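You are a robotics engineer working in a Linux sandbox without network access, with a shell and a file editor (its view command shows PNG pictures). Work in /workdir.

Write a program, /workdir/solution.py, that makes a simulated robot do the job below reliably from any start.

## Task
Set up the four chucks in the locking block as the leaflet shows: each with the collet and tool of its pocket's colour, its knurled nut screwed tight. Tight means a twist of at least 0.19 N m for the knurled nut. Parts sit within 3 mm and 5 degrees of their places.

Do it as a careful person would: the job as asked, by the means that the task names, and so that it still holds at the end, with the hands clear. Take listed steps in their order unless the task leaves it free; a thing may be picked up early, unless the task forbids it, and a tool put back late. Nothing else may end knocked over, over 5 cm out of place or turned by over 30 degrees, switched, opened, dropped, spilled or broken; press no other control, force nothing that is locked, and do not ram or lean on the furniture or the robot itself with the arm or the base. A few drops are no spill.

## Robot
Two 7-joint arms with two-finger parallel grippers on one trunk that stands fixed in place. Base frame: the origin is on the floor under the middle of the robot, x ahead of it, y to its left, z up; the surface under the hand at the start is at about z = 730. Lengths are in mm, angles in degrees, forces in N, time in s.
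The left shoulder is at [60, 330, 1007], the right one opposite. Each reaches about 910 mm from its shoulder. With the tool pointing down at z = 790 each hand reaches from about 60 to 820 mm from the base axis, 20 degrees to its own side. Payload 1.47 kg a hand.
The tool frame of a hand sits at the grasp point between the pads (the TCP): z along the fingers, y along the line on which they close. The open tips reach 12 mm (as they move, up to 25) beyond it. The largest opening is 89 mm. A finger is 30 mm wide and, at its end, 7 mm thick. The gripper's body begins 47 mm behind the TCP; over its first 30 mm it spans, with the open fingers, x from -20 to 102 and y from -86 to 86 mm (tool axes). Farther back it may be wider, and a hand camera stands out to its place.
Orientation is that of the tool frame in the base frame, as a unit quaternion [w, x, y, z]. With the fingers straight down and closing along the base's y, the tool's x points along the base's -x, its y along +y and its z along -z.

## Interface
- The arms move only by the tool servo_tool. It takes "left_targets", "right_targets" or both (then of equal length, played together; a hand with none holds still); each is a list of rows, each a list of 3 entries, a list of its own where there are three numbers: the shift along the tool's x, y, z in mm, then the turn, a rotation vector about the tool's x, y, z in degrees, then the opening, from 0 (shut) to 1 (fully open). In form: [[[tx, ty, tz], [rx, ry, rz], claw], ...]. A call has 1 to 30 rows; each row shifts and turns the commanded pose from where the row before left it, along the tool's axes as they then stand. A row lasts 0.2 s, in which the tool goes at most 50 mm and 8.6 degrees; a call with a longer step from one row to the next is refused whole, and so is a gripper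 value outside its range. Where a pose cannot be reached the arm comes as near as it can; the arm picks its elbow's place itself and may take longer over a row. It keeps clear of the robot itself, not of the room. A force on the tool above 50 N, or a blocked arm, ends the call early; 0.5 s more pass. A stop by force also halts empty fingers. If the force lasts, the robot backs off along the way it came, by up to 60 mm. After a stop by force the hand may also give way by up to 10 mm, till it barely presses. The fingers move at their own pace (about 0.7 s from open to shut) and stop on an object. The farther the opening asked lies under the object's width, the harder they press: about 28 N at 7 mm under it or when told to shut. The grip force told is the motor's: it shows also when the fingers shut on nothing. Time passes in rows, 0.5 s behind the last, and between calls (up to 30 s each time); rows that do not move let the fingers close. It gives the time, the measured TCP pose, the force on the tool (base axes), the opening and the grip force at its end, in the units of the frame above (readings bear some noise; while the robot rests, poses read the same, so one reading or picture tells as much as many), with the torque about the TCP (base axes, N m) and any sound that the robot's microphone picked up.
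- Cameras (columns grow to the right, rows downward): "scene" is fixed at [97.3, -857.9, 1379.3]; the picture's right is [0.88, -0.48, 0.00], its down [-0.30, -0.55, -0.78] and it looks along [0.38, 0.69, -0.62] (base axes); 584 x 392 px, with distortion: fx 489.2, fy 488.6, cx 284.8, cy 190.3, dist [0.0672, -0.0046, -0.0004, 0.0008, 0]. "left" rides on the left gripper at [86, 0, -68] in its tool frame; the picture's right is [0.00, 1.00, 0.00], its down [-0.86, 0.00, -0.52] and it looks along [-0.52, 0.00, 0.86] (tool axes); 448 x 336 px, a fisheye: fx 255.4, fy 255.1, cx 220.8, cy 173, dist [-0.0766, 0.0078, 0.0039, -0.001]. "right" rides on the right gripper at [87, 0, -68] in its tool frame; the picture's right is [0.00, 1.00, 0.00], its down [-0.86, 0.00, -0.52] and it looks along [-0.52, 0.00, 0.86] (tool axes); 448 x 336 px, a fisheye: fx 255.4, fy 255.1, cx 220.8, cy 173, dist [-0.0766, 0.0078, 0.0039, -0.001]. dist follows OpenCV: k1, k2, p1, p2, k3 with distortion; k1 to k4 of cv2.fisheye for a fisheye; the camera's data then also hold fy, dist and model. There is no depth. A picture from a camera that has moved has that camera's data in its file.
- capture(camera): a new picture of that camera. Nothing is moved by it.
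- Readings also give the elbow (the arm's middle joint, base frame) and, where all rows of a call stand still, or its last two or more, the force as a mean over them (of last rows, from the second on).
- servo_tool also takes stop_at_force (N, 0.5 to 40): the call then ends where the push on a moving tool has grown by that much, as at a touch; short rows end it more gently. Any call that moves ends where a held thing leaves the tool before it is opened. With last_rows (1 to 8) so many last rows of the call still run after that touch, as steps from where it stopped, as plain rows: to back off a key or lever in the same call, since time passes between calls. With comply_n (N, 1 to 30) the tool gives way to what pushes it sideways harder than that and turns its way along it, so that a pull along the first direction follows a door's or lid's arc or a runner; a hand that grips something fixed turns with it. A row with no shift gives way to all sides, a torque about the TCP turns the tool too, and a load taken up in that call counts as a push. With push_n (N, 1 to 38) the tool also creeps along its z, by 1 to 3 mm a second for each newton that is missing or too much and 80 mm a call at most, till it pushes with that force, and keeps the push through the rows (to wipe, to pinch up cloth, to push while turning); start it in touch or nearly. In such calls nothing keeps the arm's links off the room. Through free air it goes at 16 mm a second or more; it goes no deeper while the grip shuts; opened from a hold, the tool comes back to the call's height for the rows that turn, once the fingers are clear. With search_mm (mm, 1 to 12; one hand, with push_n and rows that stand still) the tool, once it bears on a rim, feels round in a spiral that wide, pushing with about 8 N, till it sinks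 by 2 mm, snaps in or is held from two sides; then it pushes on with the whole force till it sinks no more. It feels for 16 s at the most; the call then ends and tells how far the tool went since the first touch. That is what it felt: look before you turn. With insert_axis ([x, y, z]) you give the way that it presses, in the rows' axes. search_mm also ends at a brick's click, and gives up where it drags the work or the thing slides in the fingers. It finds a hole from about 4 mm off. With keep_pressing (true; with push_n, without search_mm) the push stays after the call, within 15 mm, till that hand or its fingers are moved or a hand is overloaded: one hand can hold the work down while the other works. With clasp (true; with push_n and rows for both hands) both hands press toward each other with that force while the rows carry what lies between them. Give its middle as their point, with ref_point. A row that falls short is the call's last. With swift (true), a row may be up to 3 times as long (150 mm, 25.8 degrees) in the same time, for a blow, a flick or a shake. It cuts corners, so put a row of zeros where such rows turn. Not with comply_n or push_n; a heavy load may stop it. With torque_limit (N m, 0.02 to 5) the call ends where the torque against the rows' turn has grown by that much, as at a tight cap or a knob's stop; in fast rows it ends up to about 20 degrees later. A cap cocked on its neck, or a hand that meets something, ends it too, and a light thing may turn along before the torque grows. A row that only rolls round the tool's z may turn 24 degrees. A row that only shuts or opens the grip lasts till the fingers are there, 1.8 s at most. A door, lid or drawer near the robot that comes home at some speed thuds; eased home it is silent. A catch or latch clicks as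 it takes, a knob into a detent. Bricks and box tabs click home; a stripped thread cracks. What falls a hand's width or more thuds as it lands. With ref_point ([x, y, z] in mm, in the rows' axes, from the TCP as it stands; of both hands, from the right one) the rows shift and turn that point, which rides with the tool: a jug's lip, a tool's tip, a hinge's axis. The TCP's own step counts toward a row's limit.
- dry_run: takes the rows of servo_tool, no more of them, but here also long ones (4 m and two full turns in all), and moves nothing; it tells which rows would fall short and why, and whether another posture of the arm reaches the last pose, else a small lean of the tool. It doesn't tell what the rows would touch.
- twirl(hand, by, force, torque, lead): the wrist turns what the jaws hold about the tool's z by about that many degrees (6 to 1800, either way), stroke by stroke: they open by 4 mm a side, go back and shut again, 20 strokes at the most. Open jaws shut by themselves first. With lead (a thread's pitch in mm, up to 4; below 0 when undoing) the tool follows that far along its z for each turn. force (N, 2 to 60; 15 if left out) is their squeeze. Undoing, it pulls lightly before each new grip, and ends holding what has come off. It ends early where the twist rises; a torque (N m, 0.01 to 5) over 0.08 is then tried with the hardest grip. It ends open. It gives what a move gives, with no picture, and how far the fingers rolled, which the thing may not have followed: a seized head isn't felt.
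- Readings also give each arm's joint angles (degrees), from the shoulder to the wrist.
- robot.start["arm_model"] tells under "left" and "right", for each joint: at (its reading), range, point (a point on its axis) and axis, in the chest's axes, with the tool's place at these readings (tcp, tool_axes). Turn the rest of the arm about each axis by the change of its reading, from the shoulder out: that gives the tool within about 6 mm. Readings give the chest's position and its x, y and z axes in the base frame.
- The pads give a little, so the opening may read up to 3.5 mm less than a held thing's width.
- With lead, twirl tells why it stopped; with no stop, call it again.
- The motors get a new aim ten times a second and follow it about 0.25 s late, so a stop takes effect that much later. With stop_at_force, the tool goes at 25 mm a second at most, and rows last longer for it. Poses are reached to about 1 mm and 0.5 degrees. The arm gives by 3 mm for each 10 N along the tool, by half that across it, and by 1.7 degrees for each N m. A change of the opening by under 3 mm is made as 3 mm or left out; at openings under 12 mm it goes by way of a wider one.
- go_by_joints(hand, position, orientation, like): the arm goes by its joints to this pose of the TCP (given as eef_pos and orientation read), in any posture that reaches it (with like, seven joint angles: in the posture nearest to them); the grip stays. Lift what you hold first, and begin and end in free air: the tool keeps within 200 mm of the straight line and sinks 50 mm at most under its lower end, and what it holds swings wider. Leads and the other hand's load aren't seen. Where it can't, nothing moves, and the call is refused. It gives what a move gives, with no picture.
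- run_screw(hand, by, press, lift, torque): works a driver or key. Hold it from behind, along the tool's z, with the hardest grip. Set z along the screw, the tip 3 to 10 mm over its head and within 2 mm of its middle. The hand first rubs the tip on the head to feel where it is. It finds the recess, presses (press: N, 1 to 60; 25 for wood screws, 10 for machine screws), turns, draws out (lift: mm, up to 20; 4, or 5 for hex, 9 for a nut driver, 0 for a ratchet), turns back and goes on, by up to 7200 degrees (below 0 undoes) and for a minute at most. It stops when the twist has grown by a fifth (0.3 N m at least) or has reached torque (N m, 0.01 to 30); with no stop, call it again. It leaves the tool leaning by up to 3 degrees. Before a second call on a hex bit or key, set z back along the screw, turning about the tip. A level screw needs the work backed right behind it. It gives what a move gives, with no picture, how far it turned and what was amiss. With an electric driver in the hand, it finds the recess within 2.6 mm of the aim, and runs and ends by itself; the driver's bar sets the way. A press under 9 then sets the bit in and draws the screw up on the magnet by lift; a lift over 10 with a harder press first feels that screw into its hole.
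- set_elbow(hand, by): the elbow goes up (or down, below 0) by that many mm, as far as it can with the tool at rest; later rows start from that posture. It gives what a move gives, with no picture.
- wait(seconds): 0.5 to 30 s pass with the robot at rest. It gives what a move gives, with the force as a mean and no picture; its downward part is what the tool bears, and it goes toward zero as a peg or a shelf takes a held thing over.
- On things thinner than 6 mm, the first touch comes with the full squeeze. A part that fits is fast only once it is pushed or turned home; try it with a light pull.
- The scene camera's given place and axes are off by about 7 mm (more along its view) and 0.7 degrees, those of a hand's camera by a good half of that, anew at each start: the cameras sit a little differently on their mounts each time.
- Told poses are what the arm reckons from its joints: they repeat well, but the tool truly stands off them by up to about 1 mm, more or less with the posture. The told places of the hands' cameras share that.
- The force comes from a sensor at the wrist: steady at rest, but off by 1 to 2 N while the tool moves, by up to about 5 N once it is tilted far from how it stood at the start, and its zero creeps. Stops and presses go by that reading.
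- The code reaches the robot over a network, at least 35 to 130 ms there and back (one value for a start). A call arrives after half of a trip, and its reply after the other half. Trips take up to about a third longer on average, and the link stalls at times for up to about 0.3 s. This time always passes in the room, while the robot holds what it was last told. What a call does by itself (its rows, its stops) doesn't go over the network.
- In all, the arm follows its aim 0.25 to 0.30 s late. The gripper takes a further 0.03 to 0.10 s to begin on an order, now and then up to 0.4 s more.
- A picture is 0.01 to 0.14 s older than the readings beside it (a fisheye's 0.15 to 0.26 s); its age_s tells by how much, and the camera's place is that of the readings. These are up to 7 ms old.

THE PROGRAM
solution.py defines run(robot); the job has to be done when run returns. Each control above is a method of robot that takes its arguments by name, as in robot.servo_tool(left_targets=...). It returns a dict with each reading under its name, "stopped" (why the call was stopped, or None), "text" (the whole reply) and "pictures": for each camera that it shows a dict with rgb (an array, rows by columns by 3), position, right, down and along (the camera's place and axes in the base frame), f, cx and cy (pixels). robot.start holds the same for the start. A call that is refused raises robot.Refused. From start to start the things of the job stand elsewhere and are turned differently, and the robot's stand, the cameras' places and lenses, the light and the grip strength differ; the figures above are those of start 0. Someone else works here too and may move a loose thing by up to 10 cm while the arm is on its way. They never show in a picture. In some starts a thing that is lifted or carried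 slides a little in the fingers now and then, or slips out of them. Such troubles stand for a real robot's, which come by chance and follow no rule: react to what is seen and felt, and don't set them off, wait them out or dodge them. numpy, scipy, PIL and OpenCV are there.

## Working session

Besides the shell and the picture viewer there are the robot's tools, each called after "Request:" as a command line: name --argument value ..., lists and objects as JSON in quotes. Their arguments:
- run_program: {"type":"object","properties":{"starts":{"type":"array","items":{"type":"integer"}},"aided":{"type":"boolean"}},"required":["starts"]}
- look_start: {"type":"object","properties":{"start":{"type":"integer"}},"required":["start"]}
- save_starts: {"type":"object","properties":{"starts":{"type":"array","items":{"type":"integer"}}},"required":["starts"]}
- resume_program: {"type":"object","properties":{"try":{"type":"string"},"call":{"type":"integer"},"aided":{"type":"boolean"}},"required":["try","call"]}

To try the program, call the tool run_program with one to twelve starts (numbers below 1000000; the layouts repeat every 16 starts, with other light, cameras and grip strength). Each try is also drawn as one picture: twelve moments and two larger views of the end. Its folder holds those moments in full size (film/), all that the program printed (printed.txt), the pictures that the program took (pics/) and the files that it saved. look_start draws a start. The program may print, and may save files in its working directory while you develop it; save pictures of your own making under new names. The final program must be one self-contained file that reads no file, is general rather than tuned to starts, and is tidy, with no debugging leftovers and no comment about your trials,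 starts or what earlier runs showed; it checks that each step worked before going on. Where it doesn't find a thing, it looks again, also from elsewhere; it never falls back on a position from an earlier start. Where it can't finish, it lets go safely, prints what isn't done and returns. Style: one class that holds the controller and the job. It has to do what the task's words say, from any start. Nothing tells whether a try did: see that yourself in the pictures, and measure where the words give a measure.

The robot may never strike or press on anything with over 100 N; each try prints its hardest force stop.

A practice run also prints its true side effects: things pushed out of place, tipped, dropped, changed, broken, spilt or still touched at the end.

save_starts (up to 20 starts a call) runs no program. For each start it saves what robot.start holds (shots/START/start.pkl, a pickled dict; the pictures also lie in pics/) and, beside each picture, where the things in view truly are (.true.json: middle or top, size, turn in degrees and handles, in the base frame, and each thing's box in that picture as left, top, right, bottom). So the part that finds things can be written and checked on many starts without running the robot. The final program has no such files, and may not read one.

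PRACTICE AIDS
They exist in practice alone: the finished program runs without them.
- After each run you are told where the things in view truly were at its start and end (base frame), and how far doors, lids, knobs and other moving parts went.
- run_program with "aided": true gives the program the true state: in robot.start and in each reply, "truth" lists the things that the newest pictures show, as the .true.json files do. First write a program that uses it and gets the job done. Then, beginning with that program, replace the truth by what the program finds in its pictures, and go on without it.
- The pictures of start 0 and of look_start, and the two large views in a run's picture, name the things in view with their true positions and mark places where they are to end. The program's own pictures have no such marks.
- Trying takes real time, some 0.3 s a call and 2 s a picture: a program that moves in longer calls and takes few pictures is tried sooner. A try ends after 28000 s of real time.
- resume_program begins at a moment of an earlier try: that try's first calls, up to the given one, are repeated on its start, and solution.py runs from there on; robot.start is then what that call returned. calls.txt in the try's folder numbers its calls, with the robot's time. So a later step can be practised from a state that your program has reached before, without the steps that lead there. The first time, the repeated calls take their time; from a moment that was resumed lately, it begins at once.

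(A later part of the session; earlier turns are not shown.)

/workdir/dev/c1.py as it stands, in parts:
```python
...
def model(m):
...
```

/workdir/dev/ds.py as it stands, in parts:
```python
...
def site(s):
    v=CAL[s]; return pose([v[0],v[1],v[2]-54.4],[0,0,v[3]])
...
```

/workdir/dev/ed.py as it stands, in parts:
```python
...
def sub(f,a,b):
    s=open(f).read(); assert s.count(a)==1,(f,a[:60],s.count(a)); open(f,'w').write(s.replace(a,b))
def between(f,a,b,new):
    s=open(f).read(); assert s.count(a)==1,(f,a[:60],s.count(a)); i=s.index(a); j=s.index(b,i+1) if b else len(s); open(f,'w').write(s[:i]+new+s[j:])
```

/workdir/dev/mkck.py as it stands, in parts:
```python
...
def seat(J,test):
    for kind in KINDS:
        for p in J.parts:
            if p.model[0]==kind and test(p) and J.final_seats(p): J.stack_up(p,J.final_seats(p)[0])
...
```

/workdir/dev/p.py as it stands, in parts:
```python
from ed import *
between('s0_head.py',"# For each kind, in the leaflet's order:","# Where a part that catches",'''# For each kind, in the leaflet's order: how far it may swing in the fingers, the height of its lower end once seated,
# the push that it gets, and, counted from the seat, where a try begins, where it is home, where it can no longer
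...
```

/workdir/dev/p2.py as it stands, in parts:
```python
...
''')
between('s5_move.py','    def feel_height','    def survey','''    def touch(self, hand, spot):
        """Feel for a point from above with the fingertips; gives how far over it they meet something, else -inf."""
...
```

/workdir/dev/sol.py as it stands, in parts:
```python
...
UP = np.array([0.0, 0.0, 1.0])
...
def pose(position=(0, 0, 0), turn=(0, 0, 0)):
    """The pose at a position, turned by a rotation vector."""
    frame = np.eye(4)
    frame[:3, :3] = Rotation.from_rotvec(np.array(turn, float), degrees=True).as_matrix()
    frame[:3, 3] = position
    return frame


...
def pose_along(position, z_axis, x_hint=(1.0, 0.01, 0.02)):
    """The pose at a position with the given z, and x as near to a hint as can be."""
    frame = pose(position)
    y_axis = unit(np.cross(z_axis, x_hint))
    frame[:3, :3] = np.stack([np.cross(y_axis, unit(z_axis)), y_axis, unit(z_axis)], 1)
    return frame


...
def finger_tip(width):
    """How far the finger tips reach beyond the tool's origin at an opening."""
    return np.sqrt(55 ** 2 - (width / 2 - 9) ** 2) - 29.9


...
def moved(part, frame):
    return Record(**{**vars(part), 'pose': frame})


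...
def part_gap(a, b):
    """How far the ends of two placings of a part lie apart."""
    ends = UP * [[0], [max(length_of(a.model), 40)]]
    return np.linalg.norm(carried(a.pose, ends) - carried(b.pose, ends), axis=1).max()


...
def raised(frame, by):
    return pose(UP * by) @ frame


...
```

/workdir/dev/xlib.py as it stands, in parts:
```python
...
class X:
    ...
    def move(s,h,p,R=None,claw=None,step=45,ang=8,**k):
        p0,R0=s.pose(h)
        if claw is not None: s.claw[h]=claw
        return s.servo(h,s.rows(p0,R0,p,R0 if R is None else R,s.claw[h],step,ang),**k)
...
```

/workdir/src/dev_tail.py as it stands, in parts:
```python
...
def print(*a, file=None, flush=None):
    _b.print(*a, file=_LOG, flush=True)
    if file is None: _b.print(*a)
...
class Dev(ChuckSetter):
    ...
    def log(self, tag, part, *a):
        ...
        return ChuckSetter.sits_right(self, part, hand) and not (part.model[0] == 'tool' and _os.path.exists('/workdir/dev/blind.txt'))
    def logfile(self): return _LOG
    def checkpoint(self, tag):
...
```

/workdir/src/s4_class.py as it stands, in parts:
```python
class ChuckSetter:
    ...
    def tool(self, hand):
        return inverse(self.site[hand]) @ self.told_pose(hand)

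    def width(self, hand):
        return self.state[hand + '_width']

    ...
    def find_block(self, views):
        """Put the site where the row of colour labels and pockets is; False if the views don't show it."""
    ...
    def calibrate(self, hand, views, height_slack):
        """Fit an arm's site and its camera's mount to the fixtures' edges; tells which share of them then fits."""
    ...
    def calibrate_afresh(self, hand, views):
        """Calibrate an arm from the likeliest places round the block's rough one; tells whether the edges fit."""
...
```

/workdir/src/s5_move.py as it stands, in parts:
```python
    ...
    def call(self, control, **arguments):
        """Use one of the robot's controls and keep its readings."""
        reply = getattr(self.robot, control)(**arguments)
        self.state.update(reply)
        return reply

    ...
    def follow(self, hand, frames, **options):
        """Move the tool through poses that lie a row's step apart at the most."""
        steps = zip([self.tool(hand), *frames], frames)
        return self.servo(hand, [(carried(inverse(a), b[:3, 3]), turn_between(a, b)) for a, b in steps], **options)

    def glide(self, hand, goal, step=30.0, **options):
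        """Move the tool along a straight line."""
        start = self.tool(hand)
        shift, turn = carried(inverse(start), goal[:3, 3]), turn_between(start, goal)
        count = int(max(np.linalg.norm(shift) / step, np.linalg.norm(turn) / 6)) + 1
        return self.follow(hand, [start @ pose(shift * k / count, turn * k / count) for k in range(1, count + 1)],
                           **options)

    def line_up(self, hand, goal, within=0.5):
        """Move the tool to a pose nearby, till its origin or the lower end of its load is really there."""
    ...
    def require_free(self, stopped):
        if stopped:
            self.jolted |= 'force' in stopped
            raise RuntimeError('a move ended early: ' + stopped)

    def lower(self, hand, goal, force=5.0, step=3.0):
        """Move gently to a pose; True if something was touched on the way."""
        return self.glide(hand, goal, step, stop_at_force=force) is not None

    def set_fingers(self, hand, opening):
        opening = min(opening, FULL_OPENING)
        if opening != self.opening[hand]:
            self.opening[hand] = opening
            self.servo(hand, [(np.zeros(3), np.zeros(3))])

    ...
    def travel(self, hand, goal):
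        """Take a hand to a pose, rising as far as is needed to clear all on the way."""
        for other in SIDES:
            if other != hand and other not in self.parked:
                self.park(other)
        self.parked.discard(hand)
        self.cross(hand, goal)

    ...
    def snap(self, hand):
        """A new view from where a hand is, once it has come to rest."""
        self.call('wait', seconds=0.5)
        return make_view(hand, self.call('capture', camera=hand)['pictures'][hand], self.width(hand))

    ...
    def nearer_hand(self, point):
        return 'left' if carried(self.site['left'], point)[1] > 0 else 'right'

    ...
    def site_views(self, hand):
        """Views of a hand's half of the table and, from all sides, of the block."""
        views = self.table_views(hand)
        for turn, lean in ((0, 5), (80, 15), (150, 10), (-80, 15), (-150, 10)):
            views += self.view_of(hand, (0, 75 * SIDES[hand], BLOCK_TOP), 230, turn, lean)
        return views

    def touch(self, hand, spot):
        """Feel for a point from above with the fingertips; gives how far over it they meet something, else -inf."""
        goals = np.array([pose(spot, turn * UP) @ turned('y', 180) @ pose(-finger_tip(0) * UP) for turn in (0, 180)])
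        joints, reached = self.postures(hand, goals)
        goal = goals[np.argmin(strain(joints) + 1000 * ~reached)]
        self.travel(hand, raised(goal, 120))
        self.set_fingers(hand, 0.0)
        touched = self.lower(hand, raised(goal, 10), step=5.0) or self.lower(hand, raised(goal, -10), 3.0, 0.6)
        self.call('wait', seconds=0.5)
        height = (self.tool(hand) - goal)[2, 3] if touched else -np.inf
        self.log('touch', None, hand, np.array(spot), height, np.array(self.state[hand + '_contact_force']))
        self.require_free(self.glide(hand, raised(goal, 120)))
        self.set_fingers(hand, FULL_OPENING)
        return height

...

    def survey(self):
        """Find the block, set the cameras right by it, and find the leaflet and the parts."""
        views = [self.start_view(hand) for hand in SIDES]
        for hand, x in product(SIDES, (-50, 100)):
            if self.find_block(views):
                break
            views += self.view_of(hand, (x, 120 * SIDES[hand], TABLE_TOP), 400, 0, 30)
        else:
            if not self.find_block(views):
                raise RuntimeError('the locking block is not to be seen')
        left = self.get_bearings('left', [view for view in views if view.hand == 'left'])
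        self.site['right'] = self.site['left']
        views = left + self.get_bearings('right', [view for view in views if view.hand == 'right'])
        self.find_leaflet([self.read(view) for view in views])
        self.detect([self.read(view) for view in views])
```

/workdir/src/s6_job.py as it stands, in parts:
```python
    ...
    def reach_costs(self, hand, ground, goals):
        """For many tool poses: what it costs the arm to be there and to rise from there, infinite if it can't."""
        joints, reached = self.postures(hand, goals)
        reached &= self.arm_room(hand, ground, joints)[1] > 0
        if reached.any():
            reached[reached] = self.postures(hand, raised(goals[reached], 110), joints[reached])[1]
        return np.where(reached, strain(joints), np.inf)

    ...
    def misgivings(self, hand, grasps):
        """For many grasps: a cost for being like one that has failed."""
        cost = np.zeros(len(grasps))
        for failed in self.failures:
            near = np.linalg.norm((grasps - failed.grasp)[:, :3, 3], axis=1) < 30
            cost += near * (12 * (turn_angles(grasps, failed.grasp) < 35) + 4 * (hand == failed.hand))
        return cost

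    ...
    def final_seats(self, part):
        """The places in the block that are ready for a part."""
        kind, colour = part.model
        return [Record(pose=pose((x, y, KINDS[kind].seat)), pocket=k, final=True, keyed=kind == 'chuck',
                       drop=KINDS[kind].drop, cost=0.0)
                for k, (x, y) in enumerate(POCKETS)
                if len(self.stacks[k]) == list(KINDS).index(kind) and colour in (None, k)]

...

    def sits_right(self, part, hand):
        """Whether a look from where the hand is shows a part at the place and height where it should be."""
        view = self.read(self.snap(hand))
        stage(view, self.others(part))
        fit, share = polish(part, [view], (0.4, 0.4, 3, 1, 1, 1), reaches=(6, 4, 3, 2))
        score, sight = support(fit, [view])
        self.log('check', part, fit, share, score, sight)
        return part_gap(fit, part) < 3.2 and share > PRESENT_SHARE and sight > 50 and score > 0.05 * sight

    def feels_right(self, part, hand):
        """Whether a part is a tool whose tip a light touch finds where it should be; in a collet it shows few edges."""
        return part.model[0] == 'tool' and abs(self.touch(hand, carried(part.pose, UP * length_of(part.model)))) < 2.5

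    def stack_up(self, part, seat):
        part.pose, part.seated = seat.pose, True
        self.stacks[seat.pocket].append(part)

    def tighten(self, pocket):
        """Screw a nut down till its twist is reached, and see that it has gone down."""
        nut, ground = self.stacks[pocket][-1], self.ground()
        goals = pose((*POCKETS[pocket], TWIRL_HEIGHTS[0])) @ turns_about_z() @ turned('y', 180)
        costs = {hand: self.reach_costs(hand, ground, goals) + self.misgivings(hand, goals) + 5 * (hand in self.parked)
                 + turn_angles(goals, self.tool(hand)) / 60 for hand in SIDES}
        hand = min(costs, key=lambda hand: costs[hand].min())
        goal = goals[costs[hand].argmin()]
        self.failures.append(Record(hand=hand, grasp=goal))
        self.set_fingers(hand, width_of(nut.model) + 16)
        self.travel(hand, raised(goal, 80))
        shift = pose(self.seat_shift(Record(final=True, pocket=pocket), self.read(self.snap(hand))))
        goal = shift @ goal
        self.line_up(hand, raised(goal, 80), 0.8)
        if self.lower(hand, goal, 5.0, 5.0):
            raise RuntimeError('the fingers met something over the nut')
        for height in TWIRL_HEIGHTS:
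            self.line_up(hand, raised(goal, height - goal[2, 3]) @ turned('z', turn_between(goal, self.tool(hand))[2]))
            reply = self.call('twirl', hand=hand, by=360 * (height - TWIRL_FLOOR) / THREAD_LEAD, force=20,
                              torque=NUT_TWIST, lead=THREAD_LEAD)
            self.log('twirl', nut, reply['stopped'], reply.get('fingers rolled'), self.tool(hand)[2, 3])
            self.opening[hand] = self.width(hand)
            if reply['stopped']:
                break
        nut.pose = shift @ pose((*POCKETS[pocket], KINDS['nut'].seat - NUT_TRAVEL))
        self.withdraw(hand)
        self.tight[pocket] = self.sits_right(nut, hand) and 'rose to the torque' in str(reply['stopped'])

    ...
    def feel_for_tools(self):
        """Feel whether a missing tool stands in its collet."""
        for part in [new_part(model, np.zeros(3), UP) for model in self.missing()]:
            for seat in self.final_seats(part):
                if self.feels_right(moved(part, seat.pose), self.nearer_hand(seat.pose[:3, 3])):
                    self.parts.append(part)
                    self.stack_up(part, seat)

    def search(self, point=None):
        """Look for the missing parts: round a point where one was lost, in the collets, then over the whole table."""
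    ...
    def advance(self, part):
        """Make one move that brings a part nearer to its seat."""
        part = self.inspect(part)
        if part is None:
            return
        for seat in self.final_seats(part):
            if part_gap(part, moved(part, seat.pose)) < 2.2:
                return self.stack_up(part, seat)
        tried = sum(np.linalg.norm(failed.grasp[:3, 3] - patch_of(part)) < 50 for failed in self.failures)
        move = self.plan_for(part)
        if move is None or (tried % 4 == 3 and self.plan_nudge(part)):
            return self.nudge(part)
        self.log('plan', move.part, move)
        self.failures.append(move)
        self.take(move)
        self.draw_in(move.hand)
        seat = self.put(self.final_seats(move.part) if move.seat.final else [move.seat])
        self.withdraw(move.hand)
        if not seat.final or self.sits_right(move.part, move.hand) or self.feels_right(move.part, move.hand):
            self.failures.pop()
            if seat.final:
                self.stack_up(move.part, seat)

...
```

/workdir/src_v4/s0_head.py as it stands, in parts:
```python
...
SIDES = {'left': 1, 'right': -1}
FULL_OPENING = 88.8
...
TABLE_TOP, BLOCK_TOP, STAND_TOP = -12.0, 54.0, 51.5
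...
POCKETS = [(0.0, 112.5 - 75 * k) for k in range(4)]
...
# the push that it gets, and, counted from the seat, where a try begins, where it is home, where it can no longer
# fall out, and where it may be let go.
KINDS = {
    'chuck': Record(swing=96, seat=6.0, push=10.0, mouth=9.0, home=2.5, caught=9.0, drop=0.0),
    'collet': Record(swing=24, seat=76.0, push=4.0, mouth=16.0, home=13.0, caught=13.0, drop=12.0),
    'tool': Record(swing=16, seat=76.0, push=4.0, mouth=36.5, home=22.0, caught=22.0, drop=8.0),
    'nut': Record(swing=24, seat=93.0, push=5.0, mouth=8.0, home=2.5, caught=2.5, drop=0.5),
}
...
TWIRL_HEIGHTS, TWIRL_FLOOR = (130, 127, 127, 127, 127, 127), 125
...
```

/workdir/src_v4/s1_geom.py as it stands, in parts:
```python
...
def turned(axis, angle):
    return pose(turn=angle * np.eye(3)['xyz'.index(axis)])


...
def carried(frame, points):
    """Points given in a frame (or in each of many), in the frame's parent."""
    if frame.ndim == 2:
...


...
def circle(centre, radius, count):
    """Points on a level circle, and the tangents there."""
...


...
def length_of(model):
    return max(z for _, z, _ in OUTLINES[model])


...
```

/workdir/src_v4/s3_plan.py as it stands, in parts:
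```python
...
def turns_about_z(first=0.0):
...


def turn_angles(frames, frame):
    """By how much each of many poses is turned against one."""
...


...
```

View /workdir/dev/t.png

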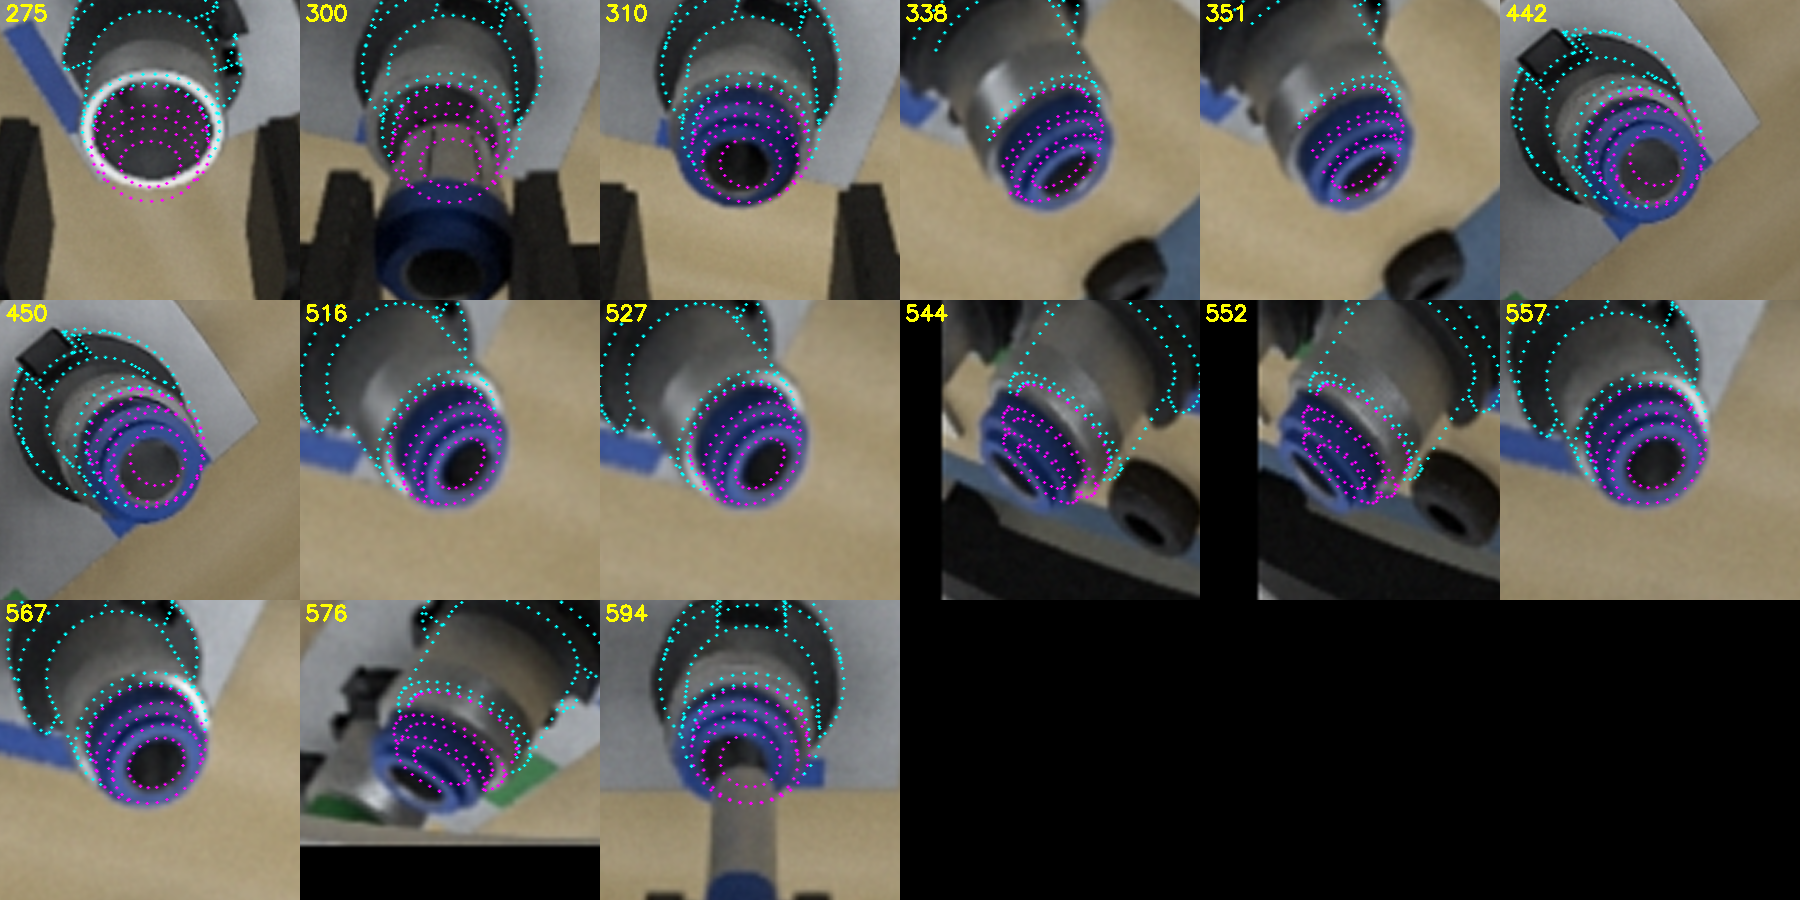

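```bash
cd /workdir/dev; cat xp.sh; sed -n 4,72p ../src/s6_job.py; sed -n 45,50p ../src/s3_plan.py; sed -n 300,312p ../runs/034_start138/calls.txt | tr '\n' ';'
```

```text
#!/bin/bash
# xp.sh file.py : experiment with the Dev class; file defines exp(J)
cd /workdir/src && ./make.sh && cat /workdir/dev/sol.py dev_tail.py /workdir/dev/$1 > /workdir/solution.py && echo "Dev.run = exp" >> /workdir/solution.py
    def reach_costs(self, hand, ground, goals):
        """For many tool poses: what it costs the arm to be there and to rise from there, infinite if it can't."""
        joints, reached = self.postures(hand, goals)
        reached &= self.arm_room(hand, ground, joints)[1] > 0
        if reached.any():
            reached[reached] = self.postures(hand, raised(goals[reached], 110), joints[reached])[1]
        return np.where(reached, strain(joints), np.inf)

    def taking_costs(self, ground, grasps, width):
        """For many grasps: what it costs to have the hand there, and the opening to come with."""
        askew, cost = np.abs(grasps[:, 2, 1]), grasp_costs(ground, grasps, width)
        if np.isinf(cost).all():
            return cost, None
        roomy = hand_room(ground, grasps, (width + 20,)) > 2
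        crowded = room_over(ground.wide, grasps, finger_points(round(width + 9))) < 4
        return cost + 4 * ~roomy + 4 * crowded + 20 * askew + 12 * (1 + grasps[:, 2, 2]), width + np.where(roomy, 20, 9)

    def misgivings(self, hand, grasps):
        """For many grasps: a cost for being like one that has failed."""
        cost = np.zeros(len(grasps))
        for failed in self.failures:
            near = np.linalg.norm((grasps - failed.grasp)[:, :3, 3], axis=1) < 30
            cost += near * (12 * (turn_angles(grasps, failed.grasp) < 35) + 4 * (hand == failed.hand))
        return cost

    def plan(self, part, seats, most_slant=105):
        """The best way to take a part to one of some seats, or None."""
        ground, reach, best = terrain(self.leaflet, self.others(part)), {}, Record(cost=np.inf)
        turns, apart = grasp_turns(part), np.subtract.outer(np.arange(24), np.arange(24))

        def reaching(key, goals):
            if key not in reach:
                reach[key] = self.reach_costs(key[0], ground, goals)
            return reach[key]

        for grip in grips(part.model):
            base = grip.cost + grip.droop * np.hypot(*part.pose[:2, 2])
            if base >= best.cost or abs(grip.slant) > most_slant or not seats:
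                continue
            grasps = part.pose @ turns @ grip.frame
            taking, openings = self.taking_costs(ground, grasps, grip.width)
            for hand, (k, seat) in product(SIDES, enumerate(seats)) if np.isfinite(taking).any() else ():
                cost = base + taking + reaching((hand, grip.slant), grasps) + self.misgivings(hand, grasps)
                cost += 3 * (hand in self.parked)
                if cost.min() + seat.cost >= best.cost:
                    continue
                places = seat.pose @ turns @ grip.frame
                giving = letting_go(ground, grip.width, seat, places)[0]
                if np.isfinite(giving).any():
                    cost = cost[:, None] + giving + reaching((hand, grip.slant, k), places)
                    cost += np.where(apart % 12 * seat.keyed, np.inf, np.abs((apart + 12) % 24 - 12) / 8)
                    i, j = np.unravel_index(cost.argmin(), cost.shape)
                    if cost[i, j] < best.cost:
                        best = Record(cost=cost[i, j], hand=hand, part=part, seat=seat, grip=grip, grasp=grasps[i],
                                      opening=openings[i])
        return best if np.isfinite(best.cost) else None

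    def placing(self, seats):
        """The best of some seats for the held part as it now lies in the fingers, with its pose there, or None."""
        load, ground, best = self.load, self.ground(), Record(cost=np.inf)
        for seat in seats:
            goals = seat.pose @ turns_about_z()[::12 if seat.keyed else 1]
            places = goals @ inverse(load.hold)
            cost, drop = letting_go(ground, load.grip.width, seat, places, slack=3.0)
            cost += self.reach_costs(load.hand, ground, places) + turn_angles(places, self.tool(load.hand)) / 120
            if cost.min() < best.cost:
                best = Record(cost=cost.min(), seat=seat, goal=goals[cost.argmin()], drop=drop[cost.argmin()])
        return best if np.isfinite(best.cost) else None

def letting_go(ground, width, seat, places, slack=0.0):
    """For many tool poses at a seat: what it costs to let go there, and how far short of them the hand must stay."""
    drop = np.maximum(1 - hand_room(ground, places, (width, width + 9)), 0)
    return np.where(drop <= seat.drop + slack, 1.5 * drop + seat.cost, np.inf), drop


300 436.1 s capture;301 437.5 s servo_tool;302 439.1 s servo_tool;303 439.9 s servo_tool;304 440.8 s servo_tool;305 443.5 s servo_tool;306 444.6 s wait;307 445.6 s servo_tool;308 446.9 s servo_tool;309 447.9 s wait;310 448.0 s capture;311 449.5 s servo_tool;312 450.9 s go_by_joints;
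```

```bash
cd /workdir/dev; rm -f blind.txt; cat > x40.py <<'EOF'
def exp(J):
    hand='right'; J.parts=[p for p in J.parts if p.model[0]=='chuck']; J.missing=lambda:[]; J.parked={'left'}; J.last=hand
    def tr(tag):
        J.snap(hand); T=J.state['truth']; T=T['things'] if isinstance(T,dict) else T
        print(tag,[(t['centre'],t['tilt']) for t in T if t['name']=='blue collet'])
    J.opening[hand]=J.width(hand); tr('first')
    spot=np.array([0,-112.5,110.4]); t=J.tool(hand); print(t)
    goal=pose(spot)@pose_along((0,0,0),-UP,t[:3,0])@pose(-finger_tip(0)*UP)
    J.glide(hand,raised(goal,30)); J.set_fingers(hand,0.0); J.line_up(hand,raised(goal,20))
    for f,st in ((3,0.6),(6,0.6),(10,0.6),(15,0.6),(20,0.6)):
        ok=J.lower(hand,raised(goal,-10),f,st); F=J.state[hand+'_contact_force']; J.call('wait',seconds=0.5)
        print(f,ok,(J.tool(hand)-goal)[:3,3],F,J.state[hand+'_contact_force'])
        J.glide(hand,raised(goal,12)); tr('after')
EOF
./xp.sh x40.py; cat resume.txt
```

```text
/workdir/runs/034_start138/ck_end.pkl
```

Request:
resume_program --try "034_start138" --call 310 --aided true

```text
start 138: the program crashed; ended at 498 s after 31 calls; force stops 0; side effects: none; picture: runs/038_start138/film.png
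truly, at the start (base frame, mm): collet chuck middle [424.0, 15.0, 788.0], turned -70.0 degrees; red collet middle [533.0, 270.0, 759.0], turned -103.0 degrees; twist drill middle [579.0, -425.0, 788.0], turned -90.0 degrees; collet chuck middle [628.0, 292.0, 776.0], turned -11.0 degrees; yellow collet middle [460.0, -103.0, 759.0], turned 94.0 degrees; reamer middle [579.0, -475.0, 789.0], turned -90.0 degrees; collet chuck middle [645.0, 22.0, 788.0], turned -141.0 degrees; green collet middle [370.0, 271.0, 759.0], turned 100.0 degrees; edge finder middle [579.0, -375.0, 781.0], turned -90.0 degrees; collet chuck middle [657.0, 202.0, 788.0], turned 144.0 degrees; blue collet middle [649.0, -71.0, 759.0], turned 119.0 degrees; spot drill middle [579.0, -325.0, 783.0], turned -90.0 degrees; knurled nut middle [444.0, -514.0, 753.0], turned -147.0 degrees; knurled nut middle [378.0, -127.0, 753.0], turned 119.0 degrees; knurled nut middle [666.0, -387.0, 753.0], turned -116.0 degrees; knurled nut middle [384.0, -331.0, 753.0], turned -162.0 degrees
truly, at the end (base frame, mm): collet chuck middle [539.0, -8.0, 794.0], turned -90.0 degrees; red collet middle [533.0, 270.0, 759.0], turned -103.0 degrees; twist drill middle [579.0, -425.0, 788.0], turned -90.0 degrees; collet chuck middle [539.0, -83.0, 794.0], turned -89.0 degrees; yellow collet middle [460.0, -103.0, 759.0], turned 94.0 degrees; reamer middle [579.0, -475.0, 789.0], turned -90.0 degrees; collet chuck middle [539.0, -233.0, 794.0], turned -89.0 degrees; green collet middle [370.0, 271.0, 759.0], turned 100.0 degrees; edge finder middle [579.0, -375.0, 781.0], turned -90.0 degrees; collet chuck middle [539.0, -158.0, 794.0], turned 90.0 degrees; blue collet middle [540.0, -232.0, 835.0], turned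 126.0 degrees; spot drill middle [579.0, -325.0, 783.0], turned -90.0 degrees; knurled nut middle [444.0, -514.0, 753.0], turned -147.0 degrees; knurled nut middle [378.0, -127.0, 753.0], turned 119.0 degrees; knurled nut middle [666.0, -387.0, 753.0], turned -116.0 degrees; knurled nut middle [384.0, -331.0, 753.0], turned -162.0 degrees
first [([540.0, -229.0, 840.0], 3)]
[[   1.     0.3    0.    -1.3]
 [   0.3   -1.     0.  -110.6]
 [   0.    -0.    -1.   159. ]
 [   0.     0.     0.     1. ]]
3 True [0.  0.4 4.8] [0.5, -0.2, 1.0] [0.4, -0.2, 0.7]
after [([540.0, -229.0, 840.0], 3)]
6 True [-0.5  0.1  5.1] [0.4, 0.2, 0.9] [0.3, 0.3, 0.5]
after [([541.0, -229.0, 840.0], 3)]
10 True [ 0.4 -0.8  4.7] [0.2, 0.2, 0.7] [0.5, 0.3, 0.6]
after [([541.0, -229.0, 840.0], 3)]
15 True [-0.1  0.6  4.9] [0.3, 0.3, 1.1] [0.5, -0.2, 1.8]
after [([542.0, -230.0, 840.0], 3)]
20 False [ 0.7  0.1 -0.6] [-5.3, -1.2, 16.9] [-5.2, -1.1, 16.9]
after [([540.0, -232.0, 835.0], 0)]
Traceback (most recent call last):
  File "solution.py", line 2255, in run
    J.checkpoint('end'); _pk.dump(J.rec, open('rec.pkl', 'wb')); print('real %.0f s' % (_tm.time() - t0))
    ~~~~~~~~~~~~^^^^^^^
  File "solution.py", line 2237, in checkpoint
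    _pk.dump(d, open('ck_%s.pkl' % tag, 'wb')); print('== checkpoint', tag, 'call', self.n, 'cpu %.0f' % _tm.process_time(), file=_LOG)
    ~~~~~~~~^^^^^^^^^^^^^^^^^^^^^^^^^^^^^^^^^^
AttributeError: Can't get local object 'exp.<locals>.<lambda>'
```

```bash
cd /workdir/dev && sed -n 60,66p ../src/s1_geom.py && sed -n 9,21p ../src/s3_plan.py && cat > p3.py <<'EOF'
from ed import *
between('s5_move.py','    def touch(self','    def survey','''    def poise(self, spot, hands, above):
        """Hold the best of some hands, with its fingers shut, over a point; gives it and its pose at that point."""
        hand, goal = self.pointing_down(spot + finger_tip(0) * UP, hands, above)
        self.travel(hand, raised(goal, above))
        self.set_fingers(hand, 0.0)
        return hand, goal

    def feel_down(self, hand, goal):
        """Lower a hand to a pose and a little past it; gives how far over the pose it meets something, else -inf."""
        touched = self.lower(hand, raised(goal, 10), step=5.0) or self.lower(hand, raised(goal, -10), 3.0, 0.6)
        self.call('wait', seconds=0.5)
        self.log('touch', None, hand, goal[:3, 3], touched, (self.tool(hand) - goal)[:3, 3])
        return (self.tool(hand) - goal)[2, 3] if touched else -np.inf

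    def feel_height(self, hand):
        """Touch the block's top with the fingertips, and put the site at that height."""
        goal = self.poise(np.array([0, 75.0 * SIDES[hand], BLOCK_TOP]), [hand], 110)[1]
        height = self.feel_down(hand, goal)
        self.require_free(self.glide(hand, raised(goal, 110)))
        self.set_fingers(hand, FULL_OPENING)
        if abs(height) < 8:
            self.site[hand] = self.site[hand] @ pose(UP * height)

    def get_bearings(self, hand, views):
        """Calibrate an arm by its old views and new ones, and by a touch; gives all those views."""
        for _ in range(3):
            views = views + self.site_views(hand)
            if self.calibrate_afresh(hand, views):
                self.feel_height(hand)
                self.calibrate(hand, views, 0.01)
                return views
            self.find_block(views)
        raise RuntimeError('the pictures of the %s hand do not fit the board' % hand)

''')
sub('s6_job.py','def reach_costs(self, hand, ground, goals):','def reach_costs(self, hand, ground, goals, rise=110):')
sub('s6_job.py','raised(goals[reached], 110)','raised(goals[reached], rise)')
sub('s6_job.py','''    def plan(self, part, seats, most_slant=105):''','''    def pointing_down(self, point, hands, rise):
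        """The best of some hands, and its pose, to point straight down at a point and to rise from there."""
        goals, ground = pose(point) @ turns_about_z() @ turned('y', 180), self.ground()
        costs = {hand: self.reach_costs(hand, ground, goals, rise) + self.misgivings(hand, goals)
                 + 5 * (hand in self.parked) + turn_angles(goals, self.tool(hand)) / 60 for hand in hands}
        hand = min(costs, key=lambda hand: costs[hand].min())
        return hand, goals[costs[hand].argmin()]

    def plan(self, part, seats, most_slant=105):''')
between('s6_job.py','''        nut, ground = self.stacks[pocket][-1], self.ground()''','''        self.failures.append(Record(hand=hand, grasp=goal))''','''        nut = self.stacks[pocket][-1]
        hand, goal = self.pointing_down((*POCKETS[pocket], TWIRL_HEIGHTS[0]), SIDES, 110)
''')
between('s6_job.py','    def feels_right','    def stack_up','''    def feels_right(self, part):
        """Whether a touch finds a part's top at the height where it should be, after a jiggle if it hangs on an edge."""
        hand, goal = self.poise(carried(part.pose, UP * length_of(part.model)), SIDES, 40)
        height = self.feel_down(hand, goal)
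        for radius in (2.0, 3.5):
            if 2.2 < height < 9:
                rounds = [pose(point) @ goal for point in circle((height - 1.5) * UP, radius, 12)[:, :3]]
                self.follow(hand, rounds, stop_at_force=15.0)
                height = self.feel_down(hand, goal)
        self.require_free(self.glide(hand, raised(goal, 40)))
        return abs(height) <= 2.2

''')
sub('s6_job.py','''                if self.feels_right(moved(part, seat.pose), self.nearer_hand(seat.pose[:3, 3])):''','''                if part.model[0] == 'tool' and self.feels_right(moved(part, seat.pose)):''')
sub('s6_job.py','''        for seat in self.final_seats(part):
            if part_gap(part, moved(part, seat.pose)) < 2.2:
                return self.stack_up(part, seat)
''','''        for seat in self.final_seats(part):
            home = moved(part, seat.pose)
            if part_gap(part, home) < 2.2 and (not KINDS[part.model[0]].felt or self.feels_right(home)):
                return self.stack_up(part, seat)
''')
sub('s6_job.py','''        if not seat.final or self.sits_right(move.part, move.hand) or self.feels_right(move.part, move.hand):''','''        felt = KINDS[move.part.model[0]].felt
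        if not seat.final or (self.feels_right(move.part) if felt else self.sits_right(move.part, move.hand)):''')
sub('s0_head.py','''# fall out, and where it may be let go.
''','''# fall out, and where it may be let go; last, whether its seat is checked by a touch, as a look may miss a cocked one.
''')
for k,v in (("drop=0.0)","drop=0.0, felt=False)"),("drop=12.0)","drop=12.0, felt=True)"),("drop=8.0)","drop=8.0, felt=True)"),("drop=0.5)","drop=0.5, felt=False)")): sub('s0_head.py',k,v)
between('dev_tail.py','    def sits_right','    def logfile','')
EOF
python3 p3.py && cat > x40.py <<'EOF'
def exp(J):
    hand='right'; p=J.stacks[3][1]; J.parked={'left'}; J.last=hand
    def tr(tag):
        J.snap(hand); T=J.state['truth']; T=T['things'] if isinstance(T,dict) else T
        print(tag,[(t['centre'],t['tilt']) for t in T if t['name']=='blue collet'])
    J.opening[hand]=J.width(hand); tr('first')
    print(J.feels_right(p)); tr('after')
EOF
./xp.sh x40.py
```

```text
def circle(centre, radius, count):
    """Points on a level circle, and the tangents there."""
    angles = (np.arange(count) + 0.5) * 2 * np.pi / count
    radial = np.stack([np.cos(angles), np.sin(angles), 0 * angles], 1)
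    return np.hstack([np.asarray(centre) + radius * radial, np.cross(UP, radial)])


def terrain(leaflet, parts, allowance=0):
    """Height maps of all that is on the table: bare, and widened for the fingers, the hand's body and the arm."""
    width = LEAFLET.width / 2 + 10 if leaflet is not None else 450
    leaflet = pose((150, 0, TABLE_TOP)) @ turned('y', LEAFLET.lean) if leaflet is None else leaflet
    clouds = [carried(leaflet, grid([-10, 0], np.arange(-width, width, 3), np.arange(0, LEAFLET.length, 3)))]
    cloud = np.vstack(clouds + [carried(part.pose, skin_of(part.model)) for part in parts])
    height = fixture_map() + np.float32(allowance)
    np.maximum.at(height, map_cells(cloud), cloud[:, 2])
    fine, wide, far = [cv2.dilate(height, cv2.getStructuringElement(shape, (size, size)))
                       for shape, size in ((cv2.MORPH_CROSS, 3), (cv2.MORPH_ELLIPSE, 11), (cv2.MORPH_RECT, 49))]
    return Record(bare=height, fine=fine, wide=wide, far=far)
```

Request:
resume_program --try "034_start138" --call 310 --aided true

```text
start 138: the program ran to its end; ended at 480 s after 20 calls; force stops 0; side effects: none; picture: runs/039_start138/film.png
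truly, at the start (base frame, mm): collet chuck middle [424.0, 15.0, 788.0], turned -70.0 degrees; red collet middle [533.0, 270.0, 759.0], turned -103.0 degrees; twist drill middle [579.0, -425.0, 788.0], turned -90.0 degrees; collet chuck middle [628.0, 292.0, 776.0], turned -11.0 degrees; yellow collet middle [460.0, -103.0, 759.0], turned 94.0 degrees; reamer middle [579.0, -475.0, 789.0], turned -90.0 degrees; collet chuck middle [645.0, 22.0, 788.0], turned -141.0 degrees; green collet middle [370.0, 271.0, 759.0], turned 100.0 degrees; edge finder middle [579.0, -375.0, 781.0], turned -90.0 degrees; collet chuck middle [657.0, 202.0, 788.0], turned 144.0 degrees; blue collet middle [649.0, -71.0, 759.0], turned 119.0 degrees; spot drill middle [579.0, -325.0, 783.0], turned -90.0 degrees; knurled nut middle [444.0, -514.0, 753.0], turned -147.0 degrees; knurled nut middle [378.0, -127.0, 753.0], turned 119.0 degrees; knurled nut middle [666.0, -387.0, 753.0], turned -116.0 degrees; knurled nut middle [384.0, -331.0, 753.0], turned -162.0 degrees
truly, at the end (base frame, mm): collet chuck middle [539.0, -8.0, 794.0], turned -90.0 degrees; red collet middle [533.0, 270.0, 759.0], turned -103.0 degrees; twist drill middle [579.0, -425.0, 788.0], turned -90.0 degrees; collet chuck middle [539.0, -83.0, 794.0], turned -89.0 degrees; yellow collet middle [460.0, -103.0, 759.0], turned 94.0 degrees; reamer middle [579.0, -475.0, 789.0], turned -90.0 degrees; collet chuck middle [539.0, -233.0, 794.0], turned -89.0 degrees; green collet middle [370.0, 271.0, 759.0], turned 100.0 degrees; edge finder middle [579.0, -375.0, 781.0], turned -90.0 degrees; collet chuck middle [539.0, -158.0, 794.0], turned 90.0 degrees; blue collet middle [539.0, -232.0, 835.0], turned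 125.0 degrees; spot drill middle [579.0, -325.0, 783.0], turned -90.0 degrees; knurled nut middle [444.0, -514.0, 753.0], turned -147.0 degrees; knurled nut middle [378.0, -127.0, 753.0], turned 119.0 degrees; knurled nut middle [666.0, -387.0, 753.0], turned -116.0 degrees; knurled nut middle [384.0, -331.0, 753.0], turned -162.0 degrees
first [([540.0, -229.0, 840.0], 3)]
True
after [([539.0, -232.0, 835.0], 0)]
real 15 s
```

```bash
cd /workdir/runs; d=$(ls -d 0*_start138 | tail -1); echo $d; grep -v swept $d/log.txt; cat $d/calls.txt | tail -22 | tr '\n' ';'; echo; grep -h " found " 0{2,3}*/log.txt | grep " err " | python3 -c "
import sys,re,numpy as np,collections
S=collections.defaultdict(list)
for l in sys.stdin:
    m=re.search(r'found (.*?): \[(.*?)\] err \[(.*?)\].* (\S+) (\S+) (\S+)$',l.strip())
    e=np.linalg.norm(np.array(m[3].split(),float)); sh=float(m[4])
    S[m[1].split()[-1],'good' if e<4 else 'off' if e<25 else 'phantom'].append(sh)
for k in sorted(S): print(k,len(S[k]),np.percentile(S[k],[0,2,10,50,90,98,100]).round(2))
"
```

```text
039_start138
first [([540.0, -229.0, 840.0], 3)]
#9 t460 touch right [0.0, -112.5, 134.8] True [1.1, -0.3, 5.2]
#13 t468 touch right [0.0, -112.5, 134.8] True [1.2, 0.5, 5.1]
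#17 t478 touch right [0.0, -112.5, 134.8] True [0.5, -0.3, -0.4]
True
after [([539.0, -232.0, 835.0], 0)]
== checkpoint end call 20 cpu 2
real 15 s
309 447.9 s wait;310 448.0 s capture;311 449.1 s wait;312 449.1 s capture;313 450.8 s servo_tool;314 451.7 s go_by_joints;315 452.6 s servo_tool;316 453.8 s servo_tool;317 455.7 s servo_tool;318 459.1 s servo_tool;319 460.1 s wait;320 463.2 s servo_tool;321 464.2 s servo_tool;322 466.9 s servo_tool;323 468.0 s wait;324 471.0 s servo_tool;325 472.1 s servo_tool;326 477.1 s servo_tool;327 478.1 s wait;328 479.2 s servo_tool;329 480.2 s wait;330 480.5 s capture;
('chuck', 'good') 323 [0.35 0.52 0.58 0.65 0.73 0.76 0.78]
('chuck', 'off') 8 [0.26 0.27 0.3  0.32 0.41 0.45 0.46]
('chuck', 'phantom') 17 [0.23 0.26 0.31 0.39 0.45 0.46 0.46]
('collet', 'good') 336 [0.45 0.54 0.6  0.69 0.77 0.81 0.84]
('collet', 'off') 1 [0.54 0.54 0.54 0.54 0.54 0.54 0.54]
('collet', 'phantom') 1 [0.35 0.35 0.35 0.35 0.35 0.35 0.35]
('nut', 'good') 260 [0.34 0.52 0.59 0.75 0.81 0.85 0.86]
('nut', 'off') 3 [0.38 0.38 0.4  0.49 0.59 0.61 0.62]
('nut', 'phantom') 2 [0.25 0.25 0.26 0.3  0.35 0.36 0.36]
('tool', 'good') 263 [0.44 0.47 0.52 0.76 0.86 0.89 0.92]
('tool', 'off') 11 [0.46 0.47 0.51 0.61 0.64 0.66 0.66]
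('tool', 'phantom') 6 [0.27 0.28 0.3  0.33 0.55 0.66 0.69]
```

```bash
cd /workdir; ls; ls src dev | head -150; wc -l src/*.py; cat src/make.sh
```

```text
__pycache__
dev
pics
runs
shots
solution.py
src
src_v1
src_v2
src_v3
src_v4
start0
dev:
__pycache__
after.txt
b1.py
b2.py
b3.py
b4.py
before.txt
c1.py
c2.py
c3.py
cal0.pkl
cal16.pkl
cam.py
det0.pkl
det1.pkl
det10.pkl
det11.pkl
det12.pkl
det13.pkl
det14.pkl
det15.pkl
det2.pkl
det3.pkl
det4.pkl
det5.pkl
det6.pkl
det7.pkl
det8.pkl
det9.pkl
ds.py
e1.py
e2.py
e3.py
e4.py
e5.py
e6.py
e7.py
e8.py
e9.py
ed.py
fit.py
g1.py
g2.py
h1.py
h2.py
h3.py
h4.py
holds.pkl
k1.py
kin.py
last.py
lint.py
m1.py
m2.py
mk.sh
mkck.py
mo.py
mont.py
n1.py
n2.py
n3.py
n4.py
n5.py
n6.py
n7.py
n8.py
o0.txt
o1.txt
odd.py
p.py
p1.py
p2.py
p3.py
q1.py
q2.py
q3.py
q4.py
q5.py
q6.py
q6a.txt
q6b.txt
q7.py
q8.py
q9.py
resume.txt
rv.py
s1.py
s2.py
s3.py
s4.py
shape.py
sheet0.png
sheet1.png
sheet2.png
sheet3.png
slip.off
sol.py
t.png
t1.py
t2.png
t2.py
t3.py
t3b.py
t4.py
t5.py
t6.py
t7.py
t8.py
t9.py
tints.pkl
truth.py
w1.py
w2.py
w3.py
x1.py
x2.py
x3.py
x40.py
xlib.py
xp.sh

src:
dev_tail.py
make.sh
s0_head.py
s1_geom.py
s2_see.py
s3_fine.py
s3_plan.py
s4_class.py
s5_move.py
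s6_job.py
   101 src/dev_tail.py
   112 src/s0_head.py
   208 src/s1_geom.py
   278 src/s2_see.py
   263 src/s3_fine.py
   220 src/s3_plan.py
   221 src/s4_class.py
   267 src/s5_move.py
   603 src/s6_job.py
  2273 total
#!/bin/bash
# make.sh: build dev/sol.py;  make.sh dev: solution.py with logging;  make.sh go: clean solution.py
cd /workdir/src && cat s[0-9]*.py > /workdir/dev/sol.py && python -m py_compile /workdir/dev/sol.py || exit 1
if [ "$1" = go ]; then grep -v 'self\.log(\|self\.checkpoint(' /workdir/dev/sol.py > /workdir/solution.py; fi
if [ "$1" = dev ]; then cat /workdir/dev/sol.py dev_tail.py > /workdir/solution.py; fi
```

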